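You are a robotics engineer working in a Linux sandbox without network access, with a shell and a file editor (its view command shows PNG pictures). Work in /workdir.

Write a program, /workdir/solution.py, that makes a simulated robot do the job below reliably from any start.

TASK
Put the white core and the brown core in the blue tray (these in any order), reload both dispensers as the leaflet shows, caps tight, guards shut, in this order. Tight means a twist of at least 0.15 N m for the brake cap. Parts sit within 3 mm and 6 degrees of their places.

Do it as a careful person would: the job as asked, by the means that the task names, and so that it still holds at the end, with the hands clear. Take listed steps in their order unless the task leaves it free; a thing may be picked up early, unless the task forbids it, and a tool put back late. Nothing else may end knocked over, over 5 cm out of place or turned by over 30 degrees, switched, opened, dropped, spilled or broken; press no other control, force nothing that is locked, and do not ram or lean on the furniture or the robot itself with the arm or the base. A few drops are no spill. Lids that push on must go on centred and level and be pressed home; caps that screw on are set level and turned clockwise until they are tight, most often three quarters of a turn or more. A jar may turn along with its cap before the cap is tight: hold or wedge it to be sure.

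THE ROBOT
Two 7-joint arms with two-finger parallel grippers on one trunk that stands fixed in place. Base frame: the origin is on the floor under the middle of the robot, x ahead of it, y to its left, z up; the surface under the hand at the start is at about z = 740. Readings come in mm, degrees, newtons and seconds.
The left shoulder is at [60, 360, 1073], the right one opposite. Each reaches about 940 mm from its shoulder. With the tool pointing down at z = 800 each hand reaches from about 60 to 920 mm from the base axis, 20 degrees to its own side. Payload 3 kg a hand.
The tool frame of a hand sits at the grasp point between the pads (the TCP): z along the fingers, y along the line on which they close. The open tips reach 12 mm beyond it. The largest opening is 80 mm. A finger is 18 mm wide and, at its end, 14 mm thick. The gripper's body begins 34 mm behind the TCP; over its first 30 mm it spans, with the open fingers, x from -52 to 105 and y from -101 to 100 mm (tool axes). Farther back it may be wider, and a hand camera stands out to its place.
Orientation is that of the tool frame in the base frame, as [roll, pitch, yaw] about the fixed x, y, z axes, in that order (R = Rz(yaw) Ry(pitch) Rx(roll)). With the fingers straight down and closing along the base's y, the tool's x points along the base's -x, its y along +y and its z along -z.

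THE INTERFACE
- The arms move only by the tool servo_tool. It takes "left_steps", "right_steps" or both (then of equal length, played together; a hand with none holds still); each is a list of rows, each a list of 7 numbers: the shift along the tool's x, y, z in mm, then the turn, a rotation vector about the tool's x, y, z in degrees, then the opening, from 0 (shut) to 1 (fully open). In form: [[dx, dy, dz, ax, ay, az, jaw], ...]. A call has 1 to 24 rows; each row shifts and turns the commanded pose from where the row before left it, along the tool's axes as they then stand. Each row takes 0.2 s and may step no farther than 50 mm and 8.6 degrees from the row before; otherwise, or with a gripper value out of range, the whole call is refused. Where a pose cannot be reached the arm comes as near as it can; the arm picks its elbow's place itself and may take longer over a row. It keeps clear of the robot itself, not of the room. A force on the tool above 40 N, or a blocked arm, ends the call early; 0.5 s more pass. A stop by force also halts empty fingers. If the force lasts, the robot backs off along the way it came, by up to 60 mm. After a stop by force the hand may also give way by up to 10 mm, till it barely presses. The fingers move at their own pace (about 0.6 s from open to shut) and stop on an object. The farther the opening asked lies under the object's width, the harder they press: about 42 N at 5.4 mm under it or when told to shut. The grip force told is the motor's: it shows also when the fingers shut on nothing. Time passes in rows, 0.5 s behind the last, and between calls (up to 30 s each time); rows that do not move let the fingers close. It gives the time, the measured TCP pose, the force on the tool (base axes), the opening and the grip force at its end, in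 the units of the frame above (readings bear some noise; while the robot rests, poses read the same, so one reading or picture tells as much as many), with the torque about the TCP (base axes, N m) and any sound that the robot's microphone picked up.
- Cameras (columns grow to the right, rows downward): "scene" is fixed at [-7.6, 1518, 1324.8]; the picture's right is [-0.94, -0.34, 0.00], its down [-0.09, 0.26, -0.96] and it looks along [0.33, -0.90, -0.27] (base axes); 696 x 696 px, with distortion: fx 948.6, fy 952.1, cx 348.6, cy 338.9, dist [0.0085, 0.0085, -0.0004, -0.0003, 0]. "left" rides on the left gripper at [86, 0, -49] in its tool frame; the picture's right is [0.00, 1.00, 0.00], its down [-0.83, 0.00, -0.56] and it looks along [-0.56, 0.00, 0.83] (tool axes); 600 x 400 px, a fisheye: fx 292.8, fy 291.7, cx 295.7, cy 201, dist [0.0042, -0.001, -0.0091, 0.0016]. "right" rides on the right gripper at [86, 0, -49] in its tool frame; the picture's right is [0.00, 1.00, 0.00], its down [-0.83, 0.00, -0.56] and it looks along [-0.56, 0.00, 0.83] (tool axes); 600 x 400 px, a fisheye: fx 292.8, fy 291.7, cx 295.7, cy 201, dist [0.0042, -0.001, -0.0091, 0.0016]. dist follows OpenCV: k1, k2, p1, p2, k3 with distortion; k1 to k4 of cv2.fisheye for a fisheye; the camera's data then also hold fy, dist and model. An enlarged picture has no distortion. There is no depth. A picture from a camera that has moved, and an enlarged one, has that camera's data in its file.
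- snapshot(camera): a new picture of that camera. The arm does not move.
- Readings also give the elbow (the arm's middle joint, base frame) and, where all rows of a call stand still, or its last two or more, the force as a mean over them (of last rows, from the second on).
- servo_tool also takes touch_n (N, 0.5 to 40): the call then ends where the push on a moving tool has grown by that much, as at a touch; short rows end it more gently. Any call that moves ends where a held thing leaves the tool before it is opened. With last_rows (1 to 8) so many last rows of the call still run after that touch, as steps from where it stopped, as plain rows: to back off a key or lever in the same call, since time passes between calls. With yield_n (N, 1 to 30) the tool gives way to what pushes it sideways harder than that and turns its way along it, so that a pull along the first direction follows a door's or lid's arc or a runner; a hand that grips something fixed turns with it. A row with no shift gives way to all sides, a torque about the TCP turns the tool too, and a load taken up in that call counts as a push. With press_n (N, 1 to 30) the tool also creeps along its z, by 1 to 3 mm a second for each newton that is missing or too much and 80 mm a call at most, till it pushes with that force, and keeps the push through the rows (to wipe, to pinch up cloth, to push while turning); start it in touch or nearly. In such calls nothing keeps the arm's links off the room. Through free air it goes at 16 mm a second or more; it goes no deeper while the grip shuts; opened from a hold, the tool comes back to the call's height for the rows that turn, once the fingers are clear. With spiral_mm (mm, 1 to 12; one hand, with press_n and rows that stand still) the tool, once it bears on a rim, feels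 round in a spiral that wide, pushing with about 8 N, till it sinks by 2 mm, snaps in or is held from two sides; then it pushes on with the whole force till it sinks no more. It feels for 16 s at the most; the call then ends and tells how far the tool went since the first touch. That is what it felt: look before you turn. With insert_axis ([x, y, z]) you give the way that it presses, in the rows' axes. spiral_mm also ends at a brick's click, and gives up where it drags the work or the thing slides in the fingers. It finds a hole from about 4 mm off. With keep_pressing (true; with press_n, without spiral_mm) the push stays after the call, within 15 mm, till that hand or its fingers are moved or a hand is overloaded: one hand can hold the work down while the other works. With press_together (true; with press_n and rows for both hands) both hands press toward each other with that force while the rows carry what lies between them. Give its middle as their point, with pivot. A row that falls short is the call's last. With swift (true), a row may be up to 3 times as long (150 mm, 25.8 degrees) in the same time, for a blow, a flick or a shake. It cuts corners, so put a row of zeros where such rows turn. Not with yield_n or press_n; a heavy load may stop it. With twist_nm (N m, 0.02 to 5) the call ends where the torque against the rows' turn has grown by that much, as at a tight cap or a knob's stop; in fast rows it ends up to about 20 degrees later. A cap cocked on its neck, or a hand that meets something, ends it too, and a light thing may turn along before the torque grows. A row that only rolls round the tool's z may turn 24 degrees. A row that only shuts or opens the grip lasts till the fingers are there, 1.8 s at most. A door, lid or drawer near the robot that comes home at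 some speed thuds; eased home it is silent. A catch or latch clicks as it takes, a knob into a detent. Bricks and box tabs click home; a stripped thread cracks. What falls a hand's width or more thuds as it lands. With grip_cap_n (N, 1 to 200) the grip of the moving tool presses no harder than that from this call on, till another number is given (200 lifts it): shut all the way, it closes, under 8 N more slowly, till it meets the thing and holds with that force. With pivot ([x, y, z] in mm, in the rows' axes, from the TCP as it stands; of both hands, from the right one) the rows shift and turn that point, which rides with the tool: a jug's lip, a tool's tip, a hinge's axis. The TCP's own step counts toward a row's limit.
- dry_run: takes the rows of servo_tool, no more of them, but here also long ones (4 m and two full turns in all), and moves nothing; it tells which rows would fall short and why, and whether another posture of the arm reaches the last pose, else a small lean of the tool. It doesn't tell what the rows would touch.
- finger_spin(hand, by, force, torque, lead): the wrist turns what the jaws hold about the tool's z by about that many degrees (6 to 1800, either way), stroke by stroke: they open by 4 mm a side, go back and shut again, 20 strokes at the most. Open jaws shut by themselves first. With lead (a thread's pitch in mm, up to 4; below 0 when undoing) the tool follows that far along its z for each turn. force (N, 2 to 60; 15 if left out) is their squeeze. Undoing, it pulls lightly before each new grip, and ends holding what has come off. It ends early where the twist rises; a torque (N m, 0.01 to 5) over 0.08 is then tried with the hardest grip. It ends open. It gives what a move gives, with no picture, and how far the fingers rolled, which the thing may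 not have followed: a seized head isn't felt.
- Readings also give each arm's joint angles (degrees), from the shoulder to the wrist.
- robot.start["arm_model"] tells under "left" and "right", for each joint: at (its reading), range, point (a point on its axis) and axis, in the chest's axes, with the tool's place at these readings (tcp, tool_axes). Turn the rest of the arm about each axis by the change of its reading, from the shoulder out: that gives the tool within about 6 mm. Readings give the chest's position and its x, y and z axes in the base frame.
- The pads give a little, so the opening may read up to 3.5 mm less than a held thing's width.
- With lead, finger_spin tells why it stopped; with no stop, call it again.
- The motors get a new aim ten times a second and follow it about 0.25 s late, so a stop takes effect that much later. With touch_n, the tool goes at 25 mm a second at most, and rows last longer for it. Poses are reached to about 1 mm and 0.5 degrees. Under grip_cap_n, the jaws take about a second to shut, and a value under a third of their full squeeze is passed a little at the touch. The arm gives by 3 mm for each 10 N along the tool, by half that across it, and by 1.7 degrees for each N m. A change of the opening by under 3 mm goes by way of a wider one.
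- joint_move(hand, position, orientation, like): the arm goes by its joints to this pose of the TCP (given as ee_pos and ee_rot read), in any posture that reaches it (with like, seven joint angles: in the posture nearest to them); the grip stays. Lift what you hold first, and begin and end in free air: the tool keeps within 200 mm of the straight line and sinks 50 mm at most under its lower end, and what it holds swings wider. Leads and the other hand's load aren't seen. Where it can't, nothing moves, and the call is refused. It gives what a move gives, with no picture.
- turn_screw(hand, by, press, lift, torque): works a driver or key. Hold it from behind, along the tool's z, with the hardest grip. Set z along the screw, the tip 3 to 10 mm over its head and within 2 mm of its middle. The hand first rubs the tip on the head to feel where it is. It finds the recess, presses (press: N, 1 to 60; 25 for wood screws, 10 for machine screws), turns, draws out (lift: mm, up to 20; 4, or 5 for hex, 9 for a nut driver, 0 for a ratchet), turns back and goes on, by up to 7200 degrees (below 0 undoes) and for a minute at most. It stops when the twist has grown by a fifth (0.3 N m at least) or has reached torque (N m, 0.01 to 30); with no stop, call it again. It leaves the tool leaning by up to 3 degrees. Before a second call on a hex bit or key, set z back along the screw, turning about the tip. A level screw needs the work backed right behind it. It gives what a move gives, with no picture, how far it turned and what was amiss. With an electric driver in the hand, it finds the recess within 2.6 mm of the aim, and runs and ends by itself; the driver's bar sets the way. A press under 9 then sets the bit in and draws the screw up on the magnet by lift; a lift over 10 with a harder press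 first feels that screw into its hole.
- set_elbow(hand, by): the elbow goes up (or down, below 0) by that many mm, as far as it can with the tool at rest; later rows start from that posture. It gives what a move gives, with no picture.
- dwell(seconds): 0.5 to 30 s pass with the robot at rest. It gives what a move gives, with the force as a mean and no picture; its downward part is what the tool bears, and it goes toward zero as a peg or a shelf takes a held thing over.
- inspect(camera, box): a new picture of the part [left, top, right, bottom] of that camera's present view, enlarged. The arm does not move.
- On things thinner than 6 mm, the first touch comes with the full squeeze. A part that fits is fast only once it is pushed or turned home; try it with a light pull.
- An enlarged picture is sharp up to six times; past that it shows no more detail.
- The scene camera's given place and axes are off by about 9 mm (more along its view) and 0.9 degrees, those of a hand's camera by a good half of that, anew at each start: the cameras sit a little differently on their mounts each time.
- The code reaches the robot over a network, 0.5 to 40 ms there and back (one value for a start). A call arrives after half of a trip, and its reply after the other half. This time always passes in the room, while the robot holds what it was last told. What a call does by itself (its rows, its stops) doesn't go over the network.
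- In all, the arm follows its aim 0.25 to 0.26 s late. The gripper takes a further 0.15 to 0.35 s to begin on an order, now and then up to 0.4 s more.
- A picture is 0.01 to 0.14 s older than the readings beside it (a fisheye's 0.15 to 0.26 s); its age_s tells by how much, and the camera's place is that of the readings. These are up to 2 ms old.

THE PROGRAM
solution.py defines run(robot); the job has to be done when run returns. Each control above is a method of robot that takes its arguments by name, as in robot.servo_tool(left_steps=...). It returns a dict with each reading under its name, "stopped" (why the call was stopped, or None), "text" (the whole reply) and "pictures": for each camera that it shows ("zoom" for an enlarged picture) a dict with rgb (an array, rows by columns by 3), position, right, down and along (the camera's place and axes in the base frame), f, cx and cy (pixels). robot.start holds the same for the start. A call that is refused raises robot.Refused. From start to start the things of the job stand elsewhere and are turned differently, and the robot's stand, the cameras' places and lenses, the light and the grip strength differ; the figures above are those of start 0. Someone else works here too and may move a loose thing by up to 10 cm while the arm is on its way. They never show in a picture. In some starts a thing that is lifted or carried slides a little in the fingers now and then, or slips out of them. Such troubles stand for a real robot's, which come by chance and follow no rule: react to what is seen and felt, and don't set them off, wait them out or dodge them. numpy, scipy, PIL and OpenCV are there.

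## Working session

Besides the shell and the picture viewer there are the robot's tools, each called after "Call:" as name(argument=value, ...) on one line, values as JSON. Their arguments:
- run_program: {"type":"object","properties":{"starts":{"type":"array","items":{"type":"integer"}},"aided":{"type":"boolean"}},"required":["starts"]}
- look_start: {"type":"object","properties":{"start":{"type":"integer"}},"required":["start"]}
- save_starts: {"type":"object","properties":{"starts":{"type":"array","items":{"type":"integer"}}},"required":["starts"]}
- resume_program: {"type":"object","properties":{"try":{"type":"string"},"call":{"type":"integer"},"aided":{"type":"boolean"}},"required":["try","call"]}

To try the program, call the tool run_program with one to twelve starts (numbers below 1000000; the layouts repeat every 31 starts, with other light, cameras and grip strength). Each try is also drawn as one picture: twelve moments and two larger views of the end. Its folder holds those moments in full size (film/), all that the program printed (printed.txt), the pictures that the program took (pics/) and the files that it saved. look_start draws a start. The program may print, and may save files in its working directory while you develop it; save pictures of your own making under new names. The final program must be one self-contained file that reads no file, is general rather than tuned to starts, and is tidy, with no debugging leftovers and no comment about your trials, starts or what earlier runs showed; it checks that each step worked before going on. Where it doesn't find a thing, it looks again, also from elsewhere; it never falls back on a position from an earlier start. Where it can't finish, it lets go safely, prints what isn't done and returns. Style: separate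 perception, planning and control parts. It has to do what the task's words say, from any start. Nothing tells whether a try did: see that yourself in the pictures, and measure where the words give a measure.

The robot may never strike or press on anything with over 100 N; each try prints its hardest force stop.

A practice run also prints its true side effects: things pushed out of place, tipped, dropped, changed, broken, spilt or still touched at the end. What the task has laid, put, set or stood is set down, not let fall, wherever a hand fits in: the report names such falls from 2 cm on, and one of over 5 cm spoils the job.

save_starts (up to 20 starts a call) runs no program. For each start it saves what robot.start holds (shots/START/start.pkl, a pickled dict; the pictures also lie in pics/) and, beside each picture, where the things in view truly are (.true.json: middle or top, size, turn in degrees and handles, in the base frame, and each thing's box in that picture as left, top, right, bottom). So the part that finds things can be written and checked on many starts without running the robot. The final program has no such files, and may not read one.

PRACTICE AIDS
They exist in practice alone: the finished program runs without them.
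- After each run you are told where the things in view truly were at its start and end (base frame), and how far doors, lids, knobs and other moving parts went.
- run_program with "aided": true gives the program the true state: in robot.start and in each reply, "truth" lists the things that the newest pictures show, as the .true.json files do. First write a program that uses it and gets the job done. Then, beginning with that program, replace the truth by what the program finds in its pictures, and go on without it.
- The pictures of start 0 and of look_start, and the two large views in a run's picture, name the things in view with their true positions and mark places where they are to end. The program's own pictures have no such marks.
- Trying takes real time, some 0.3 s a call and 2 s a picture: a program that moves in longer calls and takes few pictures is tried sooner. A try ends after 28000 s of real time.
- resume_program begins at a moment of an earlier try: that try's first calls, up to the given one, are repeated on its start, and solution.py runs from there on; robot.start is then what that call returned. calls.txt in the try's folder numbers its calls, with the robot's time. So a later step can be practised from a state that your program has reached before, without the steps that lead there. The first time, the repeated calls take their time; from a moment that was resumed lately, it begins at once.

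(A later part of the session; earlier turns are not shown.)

```bash
cd /workdir && cat src/g_*.py src/h_*.py
```

```text
# ======================================================================== planning: reach and room

MARGINS = {2: np.inf, 4: 1.0, 7: 0.3, 12: 0.1}  # with what it costs for a point of the hand to come within them
TRAVEL_HEIGHT = 72.0  # over the table: clears every loose thing, wherever it stands


class Reach:
    """Where one arm can put its tool."""

    def __init__(self, shoulder):
        self.shoulder, self.side = shoulder, np.sign(shoulder[1])
        self.caution = 0.0  # grows where the arm has fallen short

    def middle_yaw(self, T):
        """The tool's yaw there with the wrist in the middle of its roll."""
        return bearing(apply(T, (0, 0, -207)) - self.shoulder) - 45 * self.side

    def unwound_yaw(self, T):
        return self.middle_yaw(T) + wrap(tool_yaw(T) - self.middle_yaw(T))

    def spare(self, T):
        """What is left of the arm's stretch (mm), swing or wrist roll (degrees); below 0 it is out of reach."""
        to_shoulder = self.shoulder - apply(T, (0, 0, -207))
        sideways = to_shoulder - (to_shoulder @ T[:3, 2]) * T[:3, 2]
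        stretch = np.linalg.norm(to_shoulder - 88 * unit(sideways))
        swing = 62 - self.side * bearing(-to_shoulder * [1, -1, 1])
        roll = 142 - abs(wrap(tool_yaw(T) - self.middle_yaw(T)))
        return min(713 - stretch, stretch - 270, 2 * swing, roll) - self.caution

    def line(self, a, b, step, turn):
        """Poses along the straight way from a (left out) to b, turning the way that the wrist allows."""
        yaw_a, yaw_b = self.unwound_yaw(a), self.unwound_yaw(b)
        rest = rot("z", -yaw_a) @ a[:3, :3]
        tip = rotvec(rest.T @ rot("z", -yaw_b) @ b[:3, :3])
        count = np.ceil(max(np.linalg.norm(b[:3, 3] - a[:3, 3]) / step,
                            (abs(yaw_b - yaw_a) + np.linalg.norm(tip)) / turn, 1))
        return [pose(a[:3, 3] + f * (b[:3, 3] - a[:3, 3]),
                     rot("z", yaw_a + f * (yaw_b - yaw_a)) @ rest @ from_rotvec(f * tip))
                for f in np.arange(1, count + 1) / count]


@lru_cache(maxsize=None)
def hand_points(opening):
    """Points on the hand's surface, in the tool frame."""
    points = []
    for i, block in enumerate(hand_boxes(opening)):
        spacing = 4.5 if i < 6 else 9 if i < 10 else 25
        x, y, z = (np.linspace(a, b, int((b - a) / spacing) + 2) for a, b in block)
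        cube = np.stack(np.meshgrid(x, y, z[-5:], indexing="ij"), -1)
        skin = np.ones(cube.shape[:3], bool)
        skin[1:-1, 1:-1, :-1] = False
        points.append(cube[skin])
    return np.vstack(points)


def skin_points(solids):
    """Points along the lower and upper rims of upright solids."""
    return np.vstack([loop(rim, spacing=4.0).points for solid in solids for rim in np.split(solid, 2)])


class Relief:
    """A height map of the table with some solids on it, grown by each of the safety margins."""

    def __init__(self, scene, solids):
        self.scene, self.grid = scene, Grid((150, -750), (1200, 800), 1.0)
        self.ground = np.full(self.grid.shape, scene.table_z, np.float32)
        for slab in scene.fixed([BOARD_SLAB, RACK]):
            self.grid.fill(self.ground, slab, slab[:, 2].max())
        self.tops = np.zeros_like(self.ground)
        fixed = BOARD_STOPS + RACK_PINS + LEAFLET + [box((WALL_X, 900), (-1500, 1500), (0, 2000))]
        for solid in sorted(scene.fixed(fixed) + list(solids), key=lambda s: s[:, 2].max()):
            self.grid.fill(self.tops, solid, solid[:, 2].max())
        self.maps = {m: cv2.dilate(np.maximum(self.ground, self.tops + m / 2),
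                                   cv2.getStructuringElement(cv2.MORPH_ELLIPSE, (2 * m + 1,) * 2)) for m in MARGINS}

    @classmethod
    def around(cls, scene, *left_out):
        """Of everything that stands on the table but these things."""
        standing = [t for t in scene.things if t.pose is not None and not (t.held or (t.base and t.base.held))]
        return cls(scene, [solid for thing in standing if thing not in left_out for solid in thing.solids()])

    def lift_needed(self, points, margin):
        """How far these points must rise to be clear; below 0 they are."""
        local = apply(inv(self.scene.board), points)
        if np.any((local[:, 0] > SILL_X) & (local[:, 2] > SILL_Z)):
            return np.inf
        return float((self.maps[margin][self.grid.cells(points)] - points[:, 2]).max())

    def crowding(self, points):
        """What it costs to have the hand's points here; infinite where they would touch something."""
        cells = self.grid.cells(points)
        near = {m: np.count_nonzero(self.maps[m][cells] > points[:, 2]) for m in MARGINS}
        return sum(MARGINS[m] * np.sqrt(count) for m, count in near.items() if count)


def safe_height(relief, T, points):
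    """The lowest height of the tool at which it, with these points, can pass over this place."""
    points = apply(T, points)
    return T[2, 3] + max(relief.lift_needed(points, max(MARGINS)),
                         relief.scene.table_z + TRAVEL_HEIGHT - points[:, 2].min())


def plan_route(reach, relief, start, goal, points):
    """Corners of a way from start to goal: up, across at a safe height, and down."""
    middle = (start[:3, 3] + goal[:3, 3]) / 2
    ways = [[start, goal]]
    for back in (0, 80, 160):
        via = middle - back * unit([*(middle - reach.shoulder)[:2], 0])
        ways.append([start, pose(via, start[:3, :3]), pose(via, goal[:3, :3]), goal])
    best, least = None, np.inf
    for way in ways:
        samples = [start] + [T for a, b in zip(way, way[1:]) for T in reach.line(a, b, 12, 5)]
        height = max(safe_height(relief, T, points) for T in samples)
        if not np.isfinite(height):
            continue
        short = max(-reach.spare(raised(T, max(0, height - T[2, 3]))) for T in samples)
        cost = 4 * max(height, min(start[2, 3], goal[2, 3])) + 4 * len(samples) + 40 * max(0, short - 8)
        if cost < least:
            best, least = [raised(T, max(0, height - T[2, 3])) for T in way] + [goal], cost
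    if best is None:
        raise Trouble("there is no free way for the arm")
    return best


def viewpoint(point, distance, yaw, lean):
    """The tool pose whose camera sees a point from this distance, clear of the fingers."""
    R = pointing_down(yaw, lean)
    return pose(point - distance * R @ rot("y", -20) @ UP - R @ CAMERA_MOUNT[:3, 3], R)


def plan_look(reach, relief, point, distance, yaw, lean, hand):
    """A pose for a picture of a point, as near to the wished yaw and lean as reach and room allow."""
    for turn, other in sorted(product(range(-180, 180, 15), range(-35, 25, 5)),
                              key=lambda c: abs(c[0]) / 4 + abs(c[1] - lean)):
        T = viewpoint(point, distance, yaw + turn, other)
        if reach.spare(T) > 0 and safe_height(relief, T, hand) <= T[2, 3]:
            return T
    return None


# Camera spots (x, y, yaw, lean) in the board's frame that cover the table, and others for a second look.
OVERVIEWS = ({"left": ((-170, 200, 0, 20), (-170, 440, 0, 20), (10, 450, 0, 5)),
              "right": ((-170, -130, 0, 20), (-170, -360, 0, 20), (10, -330, 0, 5))},
             {"left": ((-40, 130, -90, 0), (-200, 260, -90, 0), (-130, 520, -90, 10), (90, 500, -45, 0)),
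              "right": ((-40, -50, 90, 0), (-200, -170, 90, 0), (-130, -420, 90, 10), (90, -400, 45, 0))})


# ======================================================================== planning: grips, places, pushes

LEANS = (0, 10, -10, 20, -20, 25, -25, 30, -30, 35, 40)


class Grip:
    """How a kind of part is pinched: where in its frame, with what opening, and how wide it is there.

    Where room is short, the fingers may take it higher up, or come down aside and draw it to their middle.
    """

    def __init__(self, point, opening, width, higher=(0,), aside=(0,)):
        self.point, self.opening, self.width = np.array(point, float), opening, width
        self.higher, self.aside = higher, aside


GRIPS = {"core": Grip((0, 40.2, 28), 16, 4.7, higher=(0, 4, 8)),
         "roll": Grip((0, 49, 28), 34, 22),
         "roller": Grip((0, 0, 29), 27, 16, higher=(0, 4, 9)),
         "cap": Grip((0, 0, 16.5), 40, 29.5, aside=(0, 10, -10, 20, -20)),
         "dispenser": Grip((0, 0, 40), 24, 13.5)}


def tip_depth(lean):
    """How far under the TCP the fingertips reach."""
    return TIP * np.cos(np.radians(lean)) + 9 * abs(np.sin(np.radians(lean)))


def holds(thing):
    """The ways to hold an upright thing, as (cost, tool pose in its frame)."""
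    grip = GRIPS[thing.kind]
    for yaw, lean, higher in product((0,) if thing.kind in ("roller", "cap") else (180, 0), LEANS, grip.higher):
        cost = (lean / 12) ** 2 + higher / 2
        if thing.kind == "dispenser":
            # The camera has the best view from over the nose, but must not dip onto it.
            cost += 12 if yaw == 0 else np.inf if lean < -10 else 0
        yield cost, pose(grip.point + UP * (higher + tip_depth(lean) - TIP), pointing_down(yaw, lean))


def cheapest(plans):
    """The plan that costs least, or None if none can be carried out."""
    return min((plan for plan in plans if plan and plan.cost < np.inf), key=lambda plan: plan.cost, default=None)


def pose_cost(reach, relief, T, opening):
    spare = reach.spare(T)
    if spare < 0:
        return np.inf
    return relief.crowding(apply(T, hand_points(opening))) + (max(0.0, 40 - spare) / 20) ** 2


def tool_poses(thing, places, hold):
    """The tool poses for a thing that is held in this way at one of these places."""
    turns = [flat(0, 0, 0, yaw) @ hold for yaw in (range(0, 360, 6) if thing.round else (0,))]
    return [place @ turn for place, turn in product(places, turns)]


def plan_placing(reach, relief, thing, goal, hold):
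    """The tool's pose with a held thing in its seat, and how far above that the fingers must stay."""
    opening = GRIPS[thing.kind].opening
    return cheapest(Plan(cost=pose_cost(reach, relief, raised(T, above), opening) + above, pose=T, above=above)
                    for T in tool_poses(thing, goal.places(relief.scene, thing), hold) if reach.spare(T) > -5
                    for above in range(0, goal.slide + 1, 4))


def pick_at(reach, relief, thing, T, cost, aside=0):
    """The plan to take a thing with the tool at pose T."""
    opening = GRIPS[thing.kind].opening + 2 * abs(aside)
    cost += pose_cost(reach, relief, T @ pose((0, aside, 0)), opening) + abs(aside) / 2
    return Plan(cost=cost, reach=reach, pose=T, aside=aside, opening=opening)


def plan_pick(reaches, relief, thing, goal):
    """How to take an upright thing so that the same grip sets it down at a goal."""
    best = None
    for (cost, hold), reach in product(sorted(holds(thing), key=lambda h: h[0]), reaches):
        if best and best.cost <= cost:
            break
        taking = cheapest(pick_at(reach, relief, thing, T, cost, aside) for T in tool_poses(thing, [thing.pose], hold)
                          if reach.spare(T) > 0 for aside in GRIPS[thing.kind].aside)
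        placing = taking and cheapest([best, taking]) is taking and plan_placing(reach, relief, thing, goal, hold)
        if placing:
            taking.cost += placing.cost
            best = cheapest([best, taking])
    return best


def plan_pick_lying(reaches, relief, roller):
    """How to take a lying roller by one end, with the other end left free."""
    plans = []
    for reach, sign, offset, extra in product(reaches, (1, -1), (13, 10, 7, 4, 0), (0, 10, -10, 20)):
        free_end = sign * roller.pose[:3, 2]
        R = pointing_down(bearing(free_end), angle_between(free_end, UP) - 90 + extra)
        T = pose(roller.middle() - offset * free_end - 3 * R[:, 2], R)
        rise = max(0.0, relief.lift_needed(apply(T, hand_points(GRIPS["roller"].opening)), min(MARGINS)) + 1.2)
        if rise < 6:
            plans.append(pick_at(reach, relief, roller, raised(T, rise), 13 - offset + abs(extra) / 2 + rise))
    return cheapest(plans)


def plan_handover(scene, giver, roller_in_hand):
    """Tool poses of the hand that shows a roller's free end and of the hand that takes it there, end on."""
    show = pose((min(500.0, scene.board[0, 3] - 60), 0, scene.table_z + 130), pointing_down(-90 * giver.side, -45))
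    roller = show @ roller_in_hand
    free_end = roller[:3, 2] * np.sign(roller[:3, 2] @ -show[:3, 0])
    R = pointing_down(90 * giver.side, -45)
    centre = apply(roller, UP * ROLLER_HEIGHT / 2)
    past_pads = max(24 - (centre - show[:3, 3]) @ free_end, GRIPS["roller"].point[2] - ROLLER_HEIGHT / 2)
    return show, pose(centre + past_pads * free_end, turn_between(R[:, 2], -free_end) @ R)


class Goal:
    """Where a thing is to go: its seats in the frame of a base thing (or of the robot, with no base).

    entry is the height over the seat at which it first meets something, play how far off it may sit,
    and slide how far it can slide home by itself.
    """

    def __init__(self, name, base, seats, entry, play, snug=False, slide=0):
        self.name, self.base, self.seats = name, base, seats
        self.entry, self.play, self.snug, self.slide = entry, play, snug, slide

    def seats_now(self):
        if self.base is None:
            return self.seats
        return [] if self.base.pose is None else [self.base.pose @ seat for seat in self.seats]

    def places(self, scene, thing):
        """The seats that no other such thing has taken."""
        taken = [t.pose[:3, 3] for t in scene.others(thing) if t.kind == thing.kind and t.done]
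        return [T for T in self.seats_now() if all(gap_xy(T[:3, 3], p) > thing.radius for p in taken)]

    def met(self, thing):
        P = thing.pose
        if P is None or thing.held or tilt_of(P) > (6 if thing.round else 3):
            return False
        return any(gap_xy(T[:3, 3], P[:3, 3]) <= self.play and abs(T[2, 3] - P[2, 3]) < 5.5
                   and (thing.round or abs(wrap(yaw_of(T) - yaw_of(P))) < 3) for T in self.seats_now())


def nearest_seat(thing, T, places):
    """The place next to a thing at pose T; a round thing is only set upright and not turned."""
    place = min(places, key=lambda p: gap_xy(p[:3, 3], T[:3, 3]))
    return pose(place[:3, 3], turn_between(T[:3, 2], place[:3, 2]) @ T[:3, :3]) if thing.round else place


def plan_twist(reaches, relief, cap):
    """How to take a cap from straight above, with the wrist in the middle of its roll."""
    knob = pose(apply(cap.pose, GRIPS["cap"].point), pointing_down(0))
    return cheapest(pick_at(reach, relief, cap, pose(knob[:3, 3], pointing_down(reach.middle_yaw(knob))), 0)
                    for reach in reaches)


def nest_solids(scene, colour):
    """What a dispenser covers in its nest, however far its guard swings open."""
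    guards = [apply(guard_frame(angle), solid) for angle in range(40, 96, 5) for solid in GUARD]
    return [apply(scene.nest(colour), solid) for solid in SOLIDS["dispenser"] + guards]


def in_nest(scene, dispenser):
    """Loose things that stand where a dispenser is to go, or too near it."""
    rim = skin_points(nest_solids(scene, dispenser.colour))[:, :2]
    return [t for t in scene.others(dispenser) if t.round and not t.done
            and np.linalg.norm(rim - t.middle()[:2], axis=1).min() < t.radius + 10]


def free_places(scene, relief, reaches, thing, keep_free, count=5):
    """Level places with room for a thing; first those that both arms reach, near to where it was."""
    taken = (relief.tops > 0) | (cv2.morphologyEx(relief.ground, cv2.MORPH_GRADIENT, np.ones((3, 3))) > 0)
    table = np.zeros(relief.grid.shape, np.uint8)
    relief.grid.fill(table, apply(scene.board, TABLE_TOP), 1)
    for solid in [*keep_free, apply(scene.board, RACK)]:
        relief.grid.fill(table, solid, 0)
    room = cv2.distanceTransform(table * ~taken, cv2.DIST_L2, 5)
    options = []
    for row, column in np.argwhere(room[::8, ::8] > thing.radius) * 8:
        foot = relief.grid.place(row, column, float(relief.ground[row, column]))
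        place = pose(foot - thing.middle(np.eye(4)) * [1, 1, 0])
        stretch = max(gap_xy(foot, reach.shoulder) for reach in reaches)
        options.append((max(stretch, 760) + 0.1 * distance(place, thing.last_pose)
                        - 2 * min(room[row, column] - thing.radius, 25), place))
    places = []
    for _, place in sorted(options, key=lambda option: option[0]):
        if len(places) < count and all(gap_xy(place[:3, 3], p[:3, 3]) > 25 for p in places):
            places.append(place)
    return places


def guard_stroke(dispenser, R, along, depth, angles):
    """Tool poses with axes R at which the shut fingertips just touch a guard's outer face.

    They do so `along` from its hinge and reach `depth` under its top.
    """
    stroke = []
    for angle in angles:
        guard = dispenser.pose @ guard_frame(angle)
        hand = hand_points(0.0) @ R.T @ guard[:3, :3]
        z = GUARD_TOP - depth - hand[:, 2].min()
        tips = hand[hand[:, 2] + z < GUARD_TOP + 1]
        face = np.interp(along - tips[:, 1], -GUARD_FACE[:, 1], GUARD_FACE[:, 0])
        stroke.append(pose(apply(guard, ((face - tips[:, 0]).max(), -along, z)), R))
    return stroke


def plan_guard_push(reaches, scene, dispenser, until):
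    """The tool's poses for a push that starts behind a guard and swings it to this angle."""
    others = [solid for t in scene.others(dispenser) for solid in t.solids()]
    relief = Relief(scene, others + [apply(dispenser.pose, solid) for solid in SOLIDS["dispenser"]])
    ways = [Plan(cost=(lean / 12) ** 2 + abs(along - 70) / 20 + (13 - depth) / 2 + (14 - behind) / 2,
                 first=dispenser.guard + np.degrees(behind / along),
                 stroke=partial(guard_stroke, dispenser, pointing_down(yaw, lean), along, depth))
            for yaw, lean, along, depth, behind
            in product(range(0, 360, 15), (0, 10, -10, 20, -20, 28, 35, 42), (60, 85, 112), (13, 7), (14, 6))]
    best = None
    for way in sorted(ways, key=lambda plan: plan.cost):
        if best and best.cost <= way.cost:
            break
        samples = way.stroke(np.linspace(way.first, max(until, 15), 5))
        best = cheapest([best] + [Plan(cost=way.cost + max(pose_cost(reach, relief, T, 0.0) for T in samples),
                                       reach=reach, way=way) for reach in reaches])
    if best:
        best.poses = best.way.stroke([*np.arange(best.way.first, max(until, 26), -3.0), *np.arange(25, until - 1, -1)])
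    return best
```

```bash
cd /workdir && cat src/f_*.py; cat dbg.py; cat lg.sh; cat ed.py
```

```text
# ======================================================================== perception: finding things

ENOUGH, CLEAR = 0.45, 0.8  # shares of a thing's edges that are seen where a fit draws them
LYING = 35.0  # a roller tilted more than this lies on its side


class Scene:
    """What is known of the table: the board's pose and the loose things."""

    def __init__(self, board):
        self.board = board
        self.dispensers = [Thing(colour, "dispenser") for colour in NEST_Y]
        self.cores = [Thing(colour, "core") for colour in ("white", "brown")]
        self.rolls = [Thing(colour, "roll") for colour in ("red", "yellow")]
        self.caps = [Thing("grey", "cap") for _ in NEST_Y]
        self.rollers = [Thing("black", "roller") for _ in NEST_Y]
        self.tray = Thing("blue", "tray")
        self.things = self.dispensers + [self.tray] + self.cores + self.rolls + self.caps + self.rollers

    @property
    def table_z(self):
        return self.board[2, 3] - BOARD_THICKNESS

    def nest(self, colour):
        return self.board @ flat(0, NEST_Y[colour], 0)

    def fixed(self, solids):
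        return [apply(self.board, solid) for solid in solids]

    def over(self, block, points, inset=0.0):
        """Which points lie over a block of the bench."""
        local = apply(inv(self.board), points)[..., :2]
        return np.all((local > block.min(0)[:2] + inset) & (local < block.max(0)[:2] - inset), axis=-1)

    def ground(self, points):
        """The height of the table, the board or the rack under these points."""
        rise = np.select([self.over(block, points) for block in (BOARD_SLAB, RACK)],
                         [BOARD_THICKNESS, np.ptp(RACK[:, 2])])
        return self.table_z + rise

    def others(self, thing):
        return [t for t in self.things if t is not thing and t.pose is not None]

    def riders(self, thing):
        return [t for t in self.others(thing) if t.base is thing]

    def move(self, thing, T):
        """Note a thing's pose; what it carries goes with it."""
        for rider in self.riders(thing):
            self.move(rider, T @ inv(thing.last_pose) @ rider.pose)
        thing.pose = thing.last_pose = T

    def covers(self, thing, T):
        """Solids that may hide a thing at this pose: all but those that it stands on or in."""
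        hiding = [t for t in self.others(thing) if gap_xy(t.middle(), T[:3, 3]) < t.radius + thing.radius + 80
                  and not (t.middle()[2] < thing.middle(T)[2] + 8 and t.pose[2, 3] < T[2, 3] - 3)]
        return [solid for t in hiding for solid in t.solids()] + thing.guard_solids(T)


def dark_spots(rgb, size):
    """How much darker than its surroundings each cell is, from 0 to 1."""
    grey = rgb.mean(-1)
    return 1 - grey / (cv2.morphologyEx(grey, cv2.MORPH_CLOSE, np.ones((size, size), np.uint8)) + 5)


def match(evidence, grid, inside, outside, yaws):
    """Slide a pattern of points over a map: per cell the best mean inside less mean outside, and its yaw."""
    half = int(np.linalg.norm(np.vstack([inside, outside])[:, :2], axis=1).max() / grid.step) + 2
    small = Grid((-half * grid.step,) * 2, (half * grid.step,) * 2, grid.step)
    best, best_yaw = np.full(grid.shape, -np.inf), np.zeros(grid.shape)
    for yaw in yaws:
        kernel = np.zeros((2 * half + 1,) * 2, np.float32)
        for points, weight in ((inside, 1.0), (outside, -1.0)):
            np.add.at(kernel, small.cells(apply(flat(0, 0, 0, yaw), points)), weight / len(points))
        score = cv2.filter2D(evidence.astype(np.float32), -1, kernel, borderType=cv2.BORDER_CONSTANT)
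        best_yaw[score > best] = yaw
        best = np.maximum(best, score)
    return best, best_yaw


def peaks(score, yaws, grid, z, count, apart):
    """The best few separate places in a score map, as (score, pose)."""
    score, found = score.astype(np.float32), []
    for _ in range(count):
        row, column = np.unravel_index(np.argmax(score), score.shape)
        found.append((float(score[row, column]), flat(*grid.place(row, column, z), yaws[row, column])))
        cv2.circle(score, (int(column), int(row)), int(apart / grid.step), -1.0, -1)
    return found


def find_board(views):
    """The board's rough pose from the dark stops of its nests, or None."""
    grid, z = Grid((350, -450), (1000, 450), 2.0), TABLE_Z + BOARD_THICKNESS
    stops = np.array([stop.mean(0) for stop in BOARD_STOPS])
    around = np.vstack([ring(17, 0, 8, centre=stop) for stop in stops])
    plane, fits = grid.points(z + 4), []
    for view in views:
        evidence = cv2.GaussianBlur(dark_spots(view.sample(view.project(plane)), 13) * view.shows(plane), (0, 0), 1.0)
        for _, guess in peaks(*match(evidence, grid, stops, around, np.arange(-30, 30.1, 1.5)), grid, z, 3, 20):
            fits.append(fit_pose([view], board_edges, guess, (8, 8, 4, 0, 0, 3), (5, 3, 3)))
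    best = max(fits, key=lambda fit: fit.count)
    return best.pose if best.count > 100 and best.share > 0.4 else None


def calibrate(views_by_hand, board):
    """Fit the board's pose and each camera's place on its hand together: (fit, camera mounts)."""
    slot = {id(view): 4 + 6 * i for i, views in enumerate(views_by_hand) for view in views}

    def mount(x, i):
        return CAMERA_MOUNT @ pose(x[i:i + 3], from_rotvec(x[i + 3:i + 6]))

    def place(x):
        return flat(board[0, 3] + x[0], board[1, 3] + x[1], TABLE_Z + BOARD_THICKNESS + x[2], yaw_of(board) + x[3])

    views = sum(views_by_hand, [])
    fit = fit_edges(views, board_edges, place, [10, 10, 0.3, 3] + [5, 5, 8, 0.7, 0.7, 0.7] * len(views_by_hand),
                    (12, 9, 6, 4, 3, 3), lambda x, view: view.tool @ mount(x, slot[id(view)]))
    fit.pose = place(fit.x)
    return fit, [mount(fit.x, 4 + 6 * i) for i in range(len(views_by_hand))]


def best_views(views, thing, T, count=3):
    """The views that show a thing at this pose nearest and most fully."""
    middle = thing.middle(T)
    around = ring(0.8 * thing.radius, middle[2], 12, centre=middle)
    worth = [view.shows(around).mean() ** 2 / view.pixel_size(middle) for view in views]
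    return [views[i] for i in np.argsort(worth)[::-1][:count] if worth[i] > 0] or views[:1]


def colour_share(views, thing, T):
    points = apply(T, PATTERNS[thing.kind][0].inside)
    shown = [likeness(view.sample(view.project(points)[None]), thing.colour)[0][view.shows(points)] for view in views]
    return float(np.mean(np.concatenate(shown))) if sum(map(len, shown)) else 0.0


def fit_thing(scene, thing, views, guess, slack, reaches, frame=None):
    """Fit a thing's pose; the fit's share is cut where little is seen or the colour is not the thing's."""
    model = uncovered(partial(part_edges, thing), scene.covers(thing, guess))
    fit = fit_pose(views, model, guess, slack, reaches, pose(thing.middle(guess)) if frame is None else frame)
    fit.share *= ramp(fit.count, 0, 30) * ramp(colour_share(views, thing, fit.pose), 0.15, 0.35)
    if thing.kind == "roller" and tilt_of(fit.pose) > 90:
        fit.pose = fit.pose @ END_OVER_END
    return fit


def best_of(fits):
    """The first clear one of these fits, or else the best."""
    best = Fit(None, 0.0, 0)
    for fit in fits:
        best = max(best, fit, key=lambda f: f.share)
        if best.share > CLEAR:
            break
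    return best


def fit_resting(scene, thing, views, guess):
    """Fit a thing that keeps its height and its tilt."""
    lying = tilt_of(guess) > LYING
    slack = (8, 8, 0, 0, 0, 0 if thing.round and not lying else 10)
    starts = [(0, (5, 3, 3)), (0, (12, 7, 4, 3))] + lying * [(-5, (5, 3, 3)), (5, (5, 3, 3))]
    return best_of(fit_thing(scene, thing, views, shifted(guess, along * guess[:3, 2] * [1, 1, 0]), slack, reaches)
                   for along, reaches in starts)


def distinct(a, b):
    return angle_between(a[:3, 2], b[:3, 2]) > 3 or abs(a[2, 3] - b[2, 3]) > 3


def fit_settled(scene, thing, views, guess):
    """Fit a thing that should rest as guessed but may have come to lie askew."""
    resting = fit_resting(scene, thing, views, guess)
    if resting.share > CLEAR or resting.share < 0.1:
        return resting
    askew = best_of(fit_thing(scene, thing, views, resting.pose, (8, 8, 5, 6, 6, 6), reaches)
                    for reaches in ((5, 4, 3), (12, 8, 6, 4, 3)))
    return askew if askew.share > resting.share + 0.12 and distinct(askew.pose, resting.pose) else resting


def fit_in_hand(scene, thing, view):
    """Fit a thing between the pads, where it can have slid and swung."""
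    slack = (4, 0.6, 3, 1, 4, 0 if thing.round else 4)
    reaches = [round(mm / view.pixel_size(view.tool[:3, 3])) + 2 for mm in (4, 2.5, 1.2, 0.6, 0.4)]
    return best_of(fit_thing(scene, thing, [view], shifted(thing.pose, view.tool[:3, :3] @ slide), slack, reaches,
                             view.tool) for slide in ((0, 0, 0), (0, 0, 6), (6, 0, 0), (-6, 0, 0), (0, 0, -6)))


def guard_angle(dispenser, views):
    """How far a dispenser's guard stands open, or None if the views do not show it."""
    face = np.vstack([np.c_[GUARD_FACE[1:], np.full(len(GUARD_FACE) - 1, z)] for z in (25, 35, 45)])
    maps = [likeness(view.smooth, "purple").astype(np.float32) for view in views]

    def purple(angle):
        points = apply(dispenser.pose @ guard_frame(angle), face)
        return np.mean([view.sample(view.project(points)[None], m)[0] * view.shows(points)
                        for view, m in zip(views, maps)])

    rough = max(np.arange(0.0, 111), key=purple)
    if purple(rough) < 0.08:
        return None
    fit = fit_pose(views, guard_edges, dispenser.pose @ guard_frame(rough), (0, 0, 0, 0, 0, 4), (8, 5, 3))
    return rough + (fit.x[0] if fit.count > 20 else 0.0)


def colour_map(scene, thing, views, grid, height):
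    """Where the pictures show a thing's colour at this height over the ground, outside of known things."""
    points = grid.points(0)
    points[..., 2] = scene.ground(points) + height
    known = [solid for t in scene.others(thing) for solid in t.solids()] + scene.fixed(BOARD_STOPS)
    total, weights = np.zeros(grid.shape), np.zeros(grid.shape)
    for view in views:
        pixels, sight = view.project(points), view.eye - points
        steepness = 2 if thing.kind == "roller" else 8
        weight = view.shows(points) * unit(sight)[..., 2] ** steepness * (300 / np.linalg.norm(sight, axis=-1)) ** 2
        weight *= view.sample(pixels, view.mask(known)) == 0
        total += weight * view.sample(pixels, likeness(view.smooth, thing.colour).astype(np.float32))
        weights += weight
    return total / (weights + 0.02) * ~scene.over(LEAFLET[0], points)


def guesses(scene, thing, views):
    """Rough poses at which a thing may be."""
    corners = apply(scene.board, TABLE_TOP)
    grid = Grid(corners.min(0) - 60, corners.max(0) + 60, 2.0)
    on_table = scene.over(TABLE_TOP, grid.points(0))
    found = [raised(d.pose, SEAT_Z) for d in scene.dispensers if d.pose is not None and thing.kind == "core"]
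    for pattern in PATTERNS[thing.kind]:
        evidence = colour_map(scene, thing, views, grid, np.median(pattern.inside[:, 2]))
        score, yaws = match(evidence, grid, pattern.inside, pattern.outside, pattern.yaws)
        best = peaks(score * on_table, yaws, grid, 0, 4, 0.6 * thing.radius + 10)
        found += [raised(T, scene.ground(T[:3, 3])) @ pattern.resting
                  for value, T in best if value > max(0.06, best[0][0] / 2)]
    return found


def find_thing(scene, thing, views):
    """A thing's pose anywhere in these views, or None."""
    fit = fit_settled if len(views) > 1 else fit_resting
    best = best_of(fit(scene, thing, best_views(views, thing, guess, 4), guess)
                   for guess in guesses(scene, thing, views))
    return best.pose if best.share > ENOUGH else None


def in_plain_view(views, thing):
    middle = thing.middle()
    around = ring(thing.radius, middle[2], 12, centre=middle)
    return any(view.shows(around).all() and unit(view.eye - middle)[2] > 0.6 for view in views)


def update_scene(scene, views, wanted=(), settling=()):
    """Check the things that these views show, and follow those that have moved.

    A wanted thing that the views do not bear out loses its pose; any other keeps it.
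    """
    strayed = []
    for thing in scene.things:
        if thing.held or thing.pose is None:
            continue
        if thing in wanted or (thing.base is None and in_plain_view(views, thing)):
            fitter = fit_settled if thing in settling else fit_resting
            fit = fitter(scene, thing, best_views(views, thing, thing.pose), thing.pose)
            if fit.share < ENOUGH:
                strayed += [thing] * (thing in wanted or not thing.done)
            elif thing in wanted or (fit.share > CLEAR and gap_xy(thing.middle(fit.pose), thing.middle()) > 3):
                scene.move(thing, fit.pose)
    for thing in strayed:
        thing.pose = None
    for thing in scene.things:
        if thing.pose is None and not thing.held and (thing in strayed or thing in wanted):
            found = find_thing(scene, thing, views)
            if found is not None:
                thing.base = None
                scene.move(thing, found)
            elif thing not in wanted:
                thing.pose = thing.last_pose
    for dispenser in scene.dispensers:
        if dispenser.pose is not None and not dispenser.held and in_plain_view(views, dispenser):
            angle = guard_angle(dispenser, best_views(views, dispenser, dispenser.pose))
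            dispenser.guard = dispenser.guard if angle is None else angle


# ------------------------------------------------------------------ development log
import pickle as _pk, time as _tm, traceback as _tb, copy as _cp
np.set_printoptions(precision=1, suppress=True, linewidth=250)
class _D: t=0.0; truth=None; n=0; calls=0; worker=None; depth=0
def _log(*a):
    with open('log.txt','a') as f: print(f'{_D.t:6.1f} #{_D.calls:<4}'+' '*_D.depth,*a,file=f)
_NAME={'dispenser':'{} hand dispenser','core':'{} core','roll':'{} refill roll','cap':'brake cap','roller':'pressure roller','tray':'scrap tray'}
def _err(th):
    if th.pose is None: return f'{th}: NONE'
    s=f'{th}: {th.pose[:3,3]} yaw {yaw_of(th.pose):.1f} tilt {tilt_of(th.pose):.1f}'+(f' guard {th.guard:.0f}' if th.guard is not None else '')
    c={'dispenser':(44.2,0,25),'cap':(0,0,11.5),'tray':(0,0,15),'roll':(0,0,17.5)}.get(th.kind,(0,0,18)); p=apply(th.pose,c)
    L=[t for t in _D.truth or [] if t['name']==_NAME[th.kind].format(th.colour)]
    if L:
        t=min(L,key=lambda t:gap_xy(t.get('centre',t.get('top')),p)); q=np.array(t.get('centre',t.get('top')),float)
        s+=f" | err {p-q} true tilt {t.get('tilt')}"+(f" yaw err {wrap(yaw_of(th.pose)-t['yaw']-90):.1f}" if th.kind=='dispenser' else '')
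    return s
_call=Rig.call
def _c(self,control,**a):
    _D.calls+=1
    try: return _call(self,control,**a)
    finally:
        r=self.reading; _D.t=r['time']; _D.truth=r.get('truth',_D.truth)
        side=a.get('hand') or ('left' if 'left_steps' in a else 'right')
        o={k:v for k,v in a.items() if not k.endswith('steps') and k!='hand'}
        _log('.',side[0].upper(),control[:5],len(a.get(side+'_steps',[])),o or '',np.array(r[side+'_ee_pos']),np.array(r[side+'_ee_rot']),'F',np.array(r[side+'_contact_force']),'w',r[side+'_width'],r['stopped'] or '',r['text'].split('time:')[0] if control=='finger_spin' else '',*[l for l in r['text'].split('\n') if 'sound' in l.lower() or 'heard' in l.lower() or 'microphone' in l.lower()])
Rig.call=_c
def _snap(self):
    _D.calls+=1
    r=self.rig.robot.snapshot(camera=self.side); picture=r['pictures'][self.side]; _D.truth=r.get('truth',_D.truth)
    v=View(picture,self.pose,self.mount,self.width); v.n=_D.n
    sc=_D.worker.scene
    state=sc and dict(board=sc.board,things=[dict(pose=t.pose,guard=t.guard,held=t.held,done=t.done,last=t.last_pose,base=None if t.base is None else sc.things.index(t.base)) for t in sc.things])
    pic={k:x for k,x in picture.items() if k!='rgb'}; pic['png']=cv2.imencode('.png',np.asarray(picture['rgb']))[1]
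    with open('snaps.pkl','ab') as f: _pk.dump(dict(pic=pic,T=self.pose,mount=self.mount,w=self.width,side=self.side,state=state,truth=r.get('truth'),t=_D.t),f)
    _log('snap',_D.n,self.side); _D.n+=1
    return v
Arm.snapshot=_snap
def _wrap(name):
    f=getattr(Worker,name)
    def g(self,*a,**k):
        _D.worker=self
        _log('>',name,*[x.side if isinstance(x,Arm) else x.name if isinstance(x,Goal) else f'[cost {x.cost:.1f} spare {x.reach.spare(x.pose):.0f} aside {x.aside}]' if isinstance(x,Plan) else x[:3,3] if isinstance(x,np.ndarray) and x.shape==(4,4) else x for x in a]); _D.depth+=1
        try:
            r=f(self,*a,**k)
            if isinstance(r,bool): _log('=',name,r)
            return r
        except (Trouble,Lost) as e: _log('!',name,type(e).__name__,e); raise
        finally: _D.depth-=1
    setattr(Worker,name,g)
for _n in 'get_bearings carry pick pick_lying set_down lower empty_hands tighten push_guard look_at_guard'.split():
    if hasattr(Worker,_n): _wrap(_n)
_us=update_scene
def update_scene(scene,views,wanted=(),**k):
    t0=_tm.process_time(); was={t:t.pose for t in scene.things}
    r=_us(scene,views,wanted,**k)
    for t in scene.things:
        if t in wanted or (t.pose is not was[t]): _log('see' if t in wanted else 'SEE-OTHER',_err(t),'' if t.pose is None or was[t] is None else f'moved {t.pose[:3,3]-was[t][:3,3]}')
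    if _tm.process_time()-t0>3: _log('cpu',round(_tm.process_time()-t0,1))
    return r
_fih=fit_in_hand
def fit_in_hand(scene,thing,*a):
    f=_fih(scene,thing,*a)
    if f.pose is not None:
        th=_cp.copy(thing); th.pose=f.pose
        _log(f'in hand share {f.share:.2f} n {f.count} moved',f.pose[:3,3]-thing.pose[:3,3],_err(th))
    else: _log('in hand: no fit')
    return f
_ga=guard_angle
def guard_angle(d,views):
    r=_ga(d,views); _log('guard',d,r and round(r,1)); return r
_pr=print
def print(*a,**k):
    if k: return _pr(*a,**k)
    _log('PRINT',*a)
    if not str(a[0]).startswith('Working'): _pr(*a)
_run=run
def run(robot):
    _D.truth=robot.start.get('truth')
    try: _run(robot)
    except Exception: _log(_tb.format_exc()); raise
    finally: _log('end'); print('time',round(_D.t),'calls',_D.calls,'pictures',_D.n)
#!/bin/sh
# lg.sh RUN FROM TO : compact log between two call numbers
awk -v a=$2 -v b=$3 '{n=substr($2,2)+0} n>=a && n<=b' /workdir/runs/$1/log.txt | sed "s/the force on the tool changed by as much as was asked/TOUCH/; s/; the commanded pose is now the measured one//; s/stopped in row/row/; s/(right hand)://; s/(left hand)://; s/{'touch_n': \(.*\)\.0}/t\1/; s/, 'insert_axis': [^}]*//; s/servo //; s/  */ /g" | cut -c1-${4:-230}
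def sub(f,a,b,n=1):
    f='/workdir/'+f; s=open(f).read(); assert s.count(a)>=1,(f,a); open(f,'w').write(s.replace(a,b) if n==0 else s.replace(a,b,n))
def between(f,a,b,new):
    f='/workdir/'+f; s=open(f).read(); i=s.index(a); j=s.index(b,i) if b else len(s); open(f,'w').write(s[:i]+new+s[j:])
A,B,C,D,E,F,G,H,I,J=['src/'+n+'.py' for n in 'a_geometry b_parts c_view d_edges e_looks f_find g_plan h_moves i_control j_work'.split()]
```

Call:
run_program(starts=[0,4], aided=true)

```text
start 0: the program ran to its end; ended at 1353 s after 692 calls; force stops 2, the hardest at 53 N; side effects: none; picture: runs/028_start0/film.png
truly, at the start (base frame, mm): white core middle [520.0, 263.0, 770.0], turned -128.0 degrees; scrap tray top [644.0, -443.0, 744.0], turned -86.0 degrees; brown core middle [441.0, -454.0, 770.0], turned -81.0 degrees; orange hand dispenser middle [496.0, 302.0, 770.0], turned 32.0 degrees; pressure roller middle [562.0, 32.0, 748.0], turned 88.0 degrees; yellow refill roll middle [504.0, -150.0, 757.0], turned 90.0 degrees; teal hand dispenser middle [434.0, -409.0, 770.0], turned 9.0 degrees; pressure roller middle [459.0, -239.0, 772.0], turned -68.0 degrees; red refill roll middle [485.0, 11.0, 757.0], turned -81.0 degrees; brake cap middle [823.0, 240.0, 751.0], turned 174.0 degrees; brake cap middle [684.0, 218.0, 751.0], turned 122.0 degrees; teal hand dispenser guard middle [506.0, -345.0, 770.0], turned to 70.0 degrees (shut 14.0, open 70.0); blue tray middle [644.0, -443.0, 755.0], turned -86.0 degrees; orange hand dispenser guard middle [539.0, 389.0, 770.0], turned to 70.0 degrees (shut 14.0, open 70.0); leaflet middle [890.0, -83.0, 873.0], turned -90.0 degrees
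truly, at the end (base frame, mm): white core middle [644.0, -490.0, 762.0], turned 93.0 degrees; scrap tray top [644.0, -443.0, 744.0], turned -86.0 degrees; brown core middle [635.0, -396.0, 762.0], turned -135.0 degrees; orange hand dispenser middle [688.0, 55.0, 782.0], turned -91.0 degrees; pressure roller middle [733.0, -131.0, 781.0], turned 99.0 degrees; yellow refill roll middle [643.0, 55.0, 781.0], turned -60.0 degrees; teal hand dispenser middle [691.0, -135.0, 782.0], turned -90.0 degrees; pressure roller middle [731.0, 58.0, 781.0], turned 7.0 degrees; red refill roll middle [646.0, -136.0, 781.0], turned 64.0 degrees; brake cap middle [823.0, 240.0, 751.0], turned 174.0 degrees; brake cap middle [543.0, -89.0, 751.0], turned 73.0 degrees; blue tray middle [644.0, -443.0, 755.0], turned -86.0 degrees
truly, parts that move: teal hand dispenser guard turns from 14 (shut) to 70 (open) degrees: 70 at the start, 64.9 to 70 on the way, 65.3 at the end; orange hand dispenser guard turns from 14 (shut) to 70 (open) degrees: 70 at the start, 69.1 to 73.4 on the way, 73.2 at the end; light switch rocker turns from -7 (shut) to 7 (open) degrees: 7 at the start, 7 to 7 on the way, 7 at the end
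Trouble: it slipped out of the fingers
Trouble: things are not where they were
Trouble: it does not go into its place on the hub
Trouble: it does not go into its place on the stud
Trouble: it does not go into its place on the stud
Trouble: it does not go into its place on the stud
Trouble: it does not go into its place on the stud
Trouble: it does not go into its place on the stud
Trouble: it slipped out of the fingers
Trouble: it does not go into its place on the stud
Trouble: the fingers did not shut on it
Trouble: things are not where they were
Trouble: the fingers did not shut on it
Trouble: things are not where they were
Trouble: the fingers did not shut on it
Stopped: no success with a cap onto the teal dispenser. Not done: a cap onto the teal dispenser; the cap of the teal dispenser tight; a cap onto the orange dispenser; the cap of the orange dispenser tight; the guard of the teal dispenser shut; the guard of the orange dispenser shut
time 1353 calls 692 pictures 184

start 4: the program ran to its end; ended at 447 s after 237 calls; force stops 1, the hardest at 40 N; side effects: none; picture: runs/028_start4/film.png
truly, at the start (base frame, mm): white core middle [381.0, 442.0, 770.0], turned 48.0 degrees; scrap tray top [690.0, -372.0, 744.0], turned -96.0 degrees; brown core middle [452.0, -407.0, 770.0], turned -66.0 degrees; orange hand dispenser middle [402.0, 403.0, 770.0], turned -152.0 degrees; pressure roller middle [472.0, -220.0, 758.0], turned 59.0 degrees; yellow refill roll middle [392.0, -77.0, 757.0], turned 106.0 degrees; teal hand dispenser middle [433.0, -366.0, 770.0], turned 24.0 degrees; pressure roller middle [385.0, 28.0, 758.0], turned 173.0 degrees; red refill roll middle [375.0, 187.0, 757.0], turned -140.0 degrees; brake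 cap middle [775.0, 294.0, 751.0], turned -148.0 degrees; brake cap middle [619.0, 263.0, 751.0], turned -176.0 degrees; leaflet middle [795.0, -23.0, 873.0], turned -90.0 degrees; orange hand dispenser guard middle [354.0, 319.0, 770.0], turned to 70.0 degrees (shut 14.0, open 70.0); teal hand dispenser guard middle [487.0, -286.0, 770.0], turned to 70.0 degrees (shut 14.0, open 70.0); blue tray middle [690.0, -372.0, 755.0], turned -96.0 degrees
truly, at the end (base frame, mm): white core middle [688.0, -420.0, 762.0], turned -164.0 degrees; scrap tray top [690.0, -372.0, 744.0], turned -96.0 degrees; brown core middle [693.0, -323.0, 762.0], turned 137.0 degrees; orange hand dispenser middle [517.0, 244.0, 771.0], turned -100.0 degrees; pressure roller middle [629.0, -83.0, 781.0], turned -179.0 degrees; yellow refill roll middle [392.0, -77.0, 757.0], turned 106.0 degrees; teal hand dispenser middle [588.0, -86.0, 782.0], turned -90.0 degrees; pressure roller middle [541.0, 240.0, 763.0], turned 170.0 degrees; red refill roll middle [375.0, 187.0, 757.0], turned -140.0 degrees; brake cap middle [775.0, 294.0, 751.0], turned -148.0 degrees; brake cap middle [620.0, 264.0, 751.0], turned -175.0 degrees; end stop middle [535.0, -710.0, 773.0], turned -90.0 degrees; blue tray middle [690.0, -372.0, 755.0], turned -96.0 degrees; orange hand dispenser guard middle [547.0, 155.0, 771.0], turned to 64.7 degrees (shut 14.0, open 70.0)
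truly, parts that move: orange hand dispenser guard turns from 14 (shut) to 70 (open) degrees: 70 at the start, 64.7 to 71.9 on the way, 64.7 at the end; teal hand dispenser guard turns from 14 (shut) to 70 (open) degrees: 70 at the start, 65.6 to 70 on the way, 65.6 at the end; door lever turns from 0 (shut) to 40 (open) degrees: -0 at the start, -0 to -0 on the way, -0 at the end
Stopped: the orange dispenser is nowhere to be seen. Not done: the orange dispenser into its nest; a roller onto the orange dispenser; the red roll onto the teal dispenser; the yellow roll onto the orange dispenser; a cap onto the teal dispenser; the cap of the teal dispenser tight; a cap onto the orange dispenser; the cap of the orange dispenser tight; the guard of the teal dispenser shut; the guard of the orange dispenser shut
time 447 calls 237 pictures 57
```

```bash
cd /workdir && ls runs | tail -4 && grep -nE "PRINT|^.{0,20}> carry|! " runs/028_start4/log.txt | cut -c1-170
```

```text
026_start21
027_start21
028_start0
028_start4
54:  66.0 #38   PRINT Working on: the white core into the tray
55:  66.0 #38   > carry the white core the tray
83: 122.1 #55   > carry the white core the tray
115: 162.3 #76   PRINT Working on: the brown core into the tray
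116: 162.3 #76   > carry the brown core the tray
145: 190.5 #92   PRINT Working on: the teal dispenser into its nest
146: 190.5 #92   > carry the teal dispenser its nest
174: 221.4 #111  PRINT Working on: the orange dispenser into its nest
175: 221.4 #111  > carry the orange dispenser its nest
205: 255.4 #131  PRINT Working on: a roller onto the teal dispenser
206: 255.4 #131  > carry the black roller its place on the pin
238: 287.6 #151  PRINT Working on: a roller onto the orange dispenser
239: 287.6 #151  > carry the black roller its place on the pin
334: 423.3 #228    ! set_down Lost the orange dispenser is nowhere to be seen
335: 423.3 #228   ! carry Lost the orange dispenser is nowhere to be seen
336: 423.3 #228  PRINT Stopped: the orange dispenser is nowhere to be seen. Not done: the orange dispenser into its nest; a roller onto the orange dispenser; the red roll
347: 440.0 #234     ! lower Trouble the left arm was stopped (stopped in row 5 (left hand): the force on the tool passed its limit at 40 N (the readings are from after th
348: 440.0 #234    ! set_down Trouble the left arm was stopped (stopped in row 5 (left hand): the force on the tool passed its limit at 40 N (the readings are from after 
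353: 447.4 #237  PRINT time 447 calls 237 pictures 57
```

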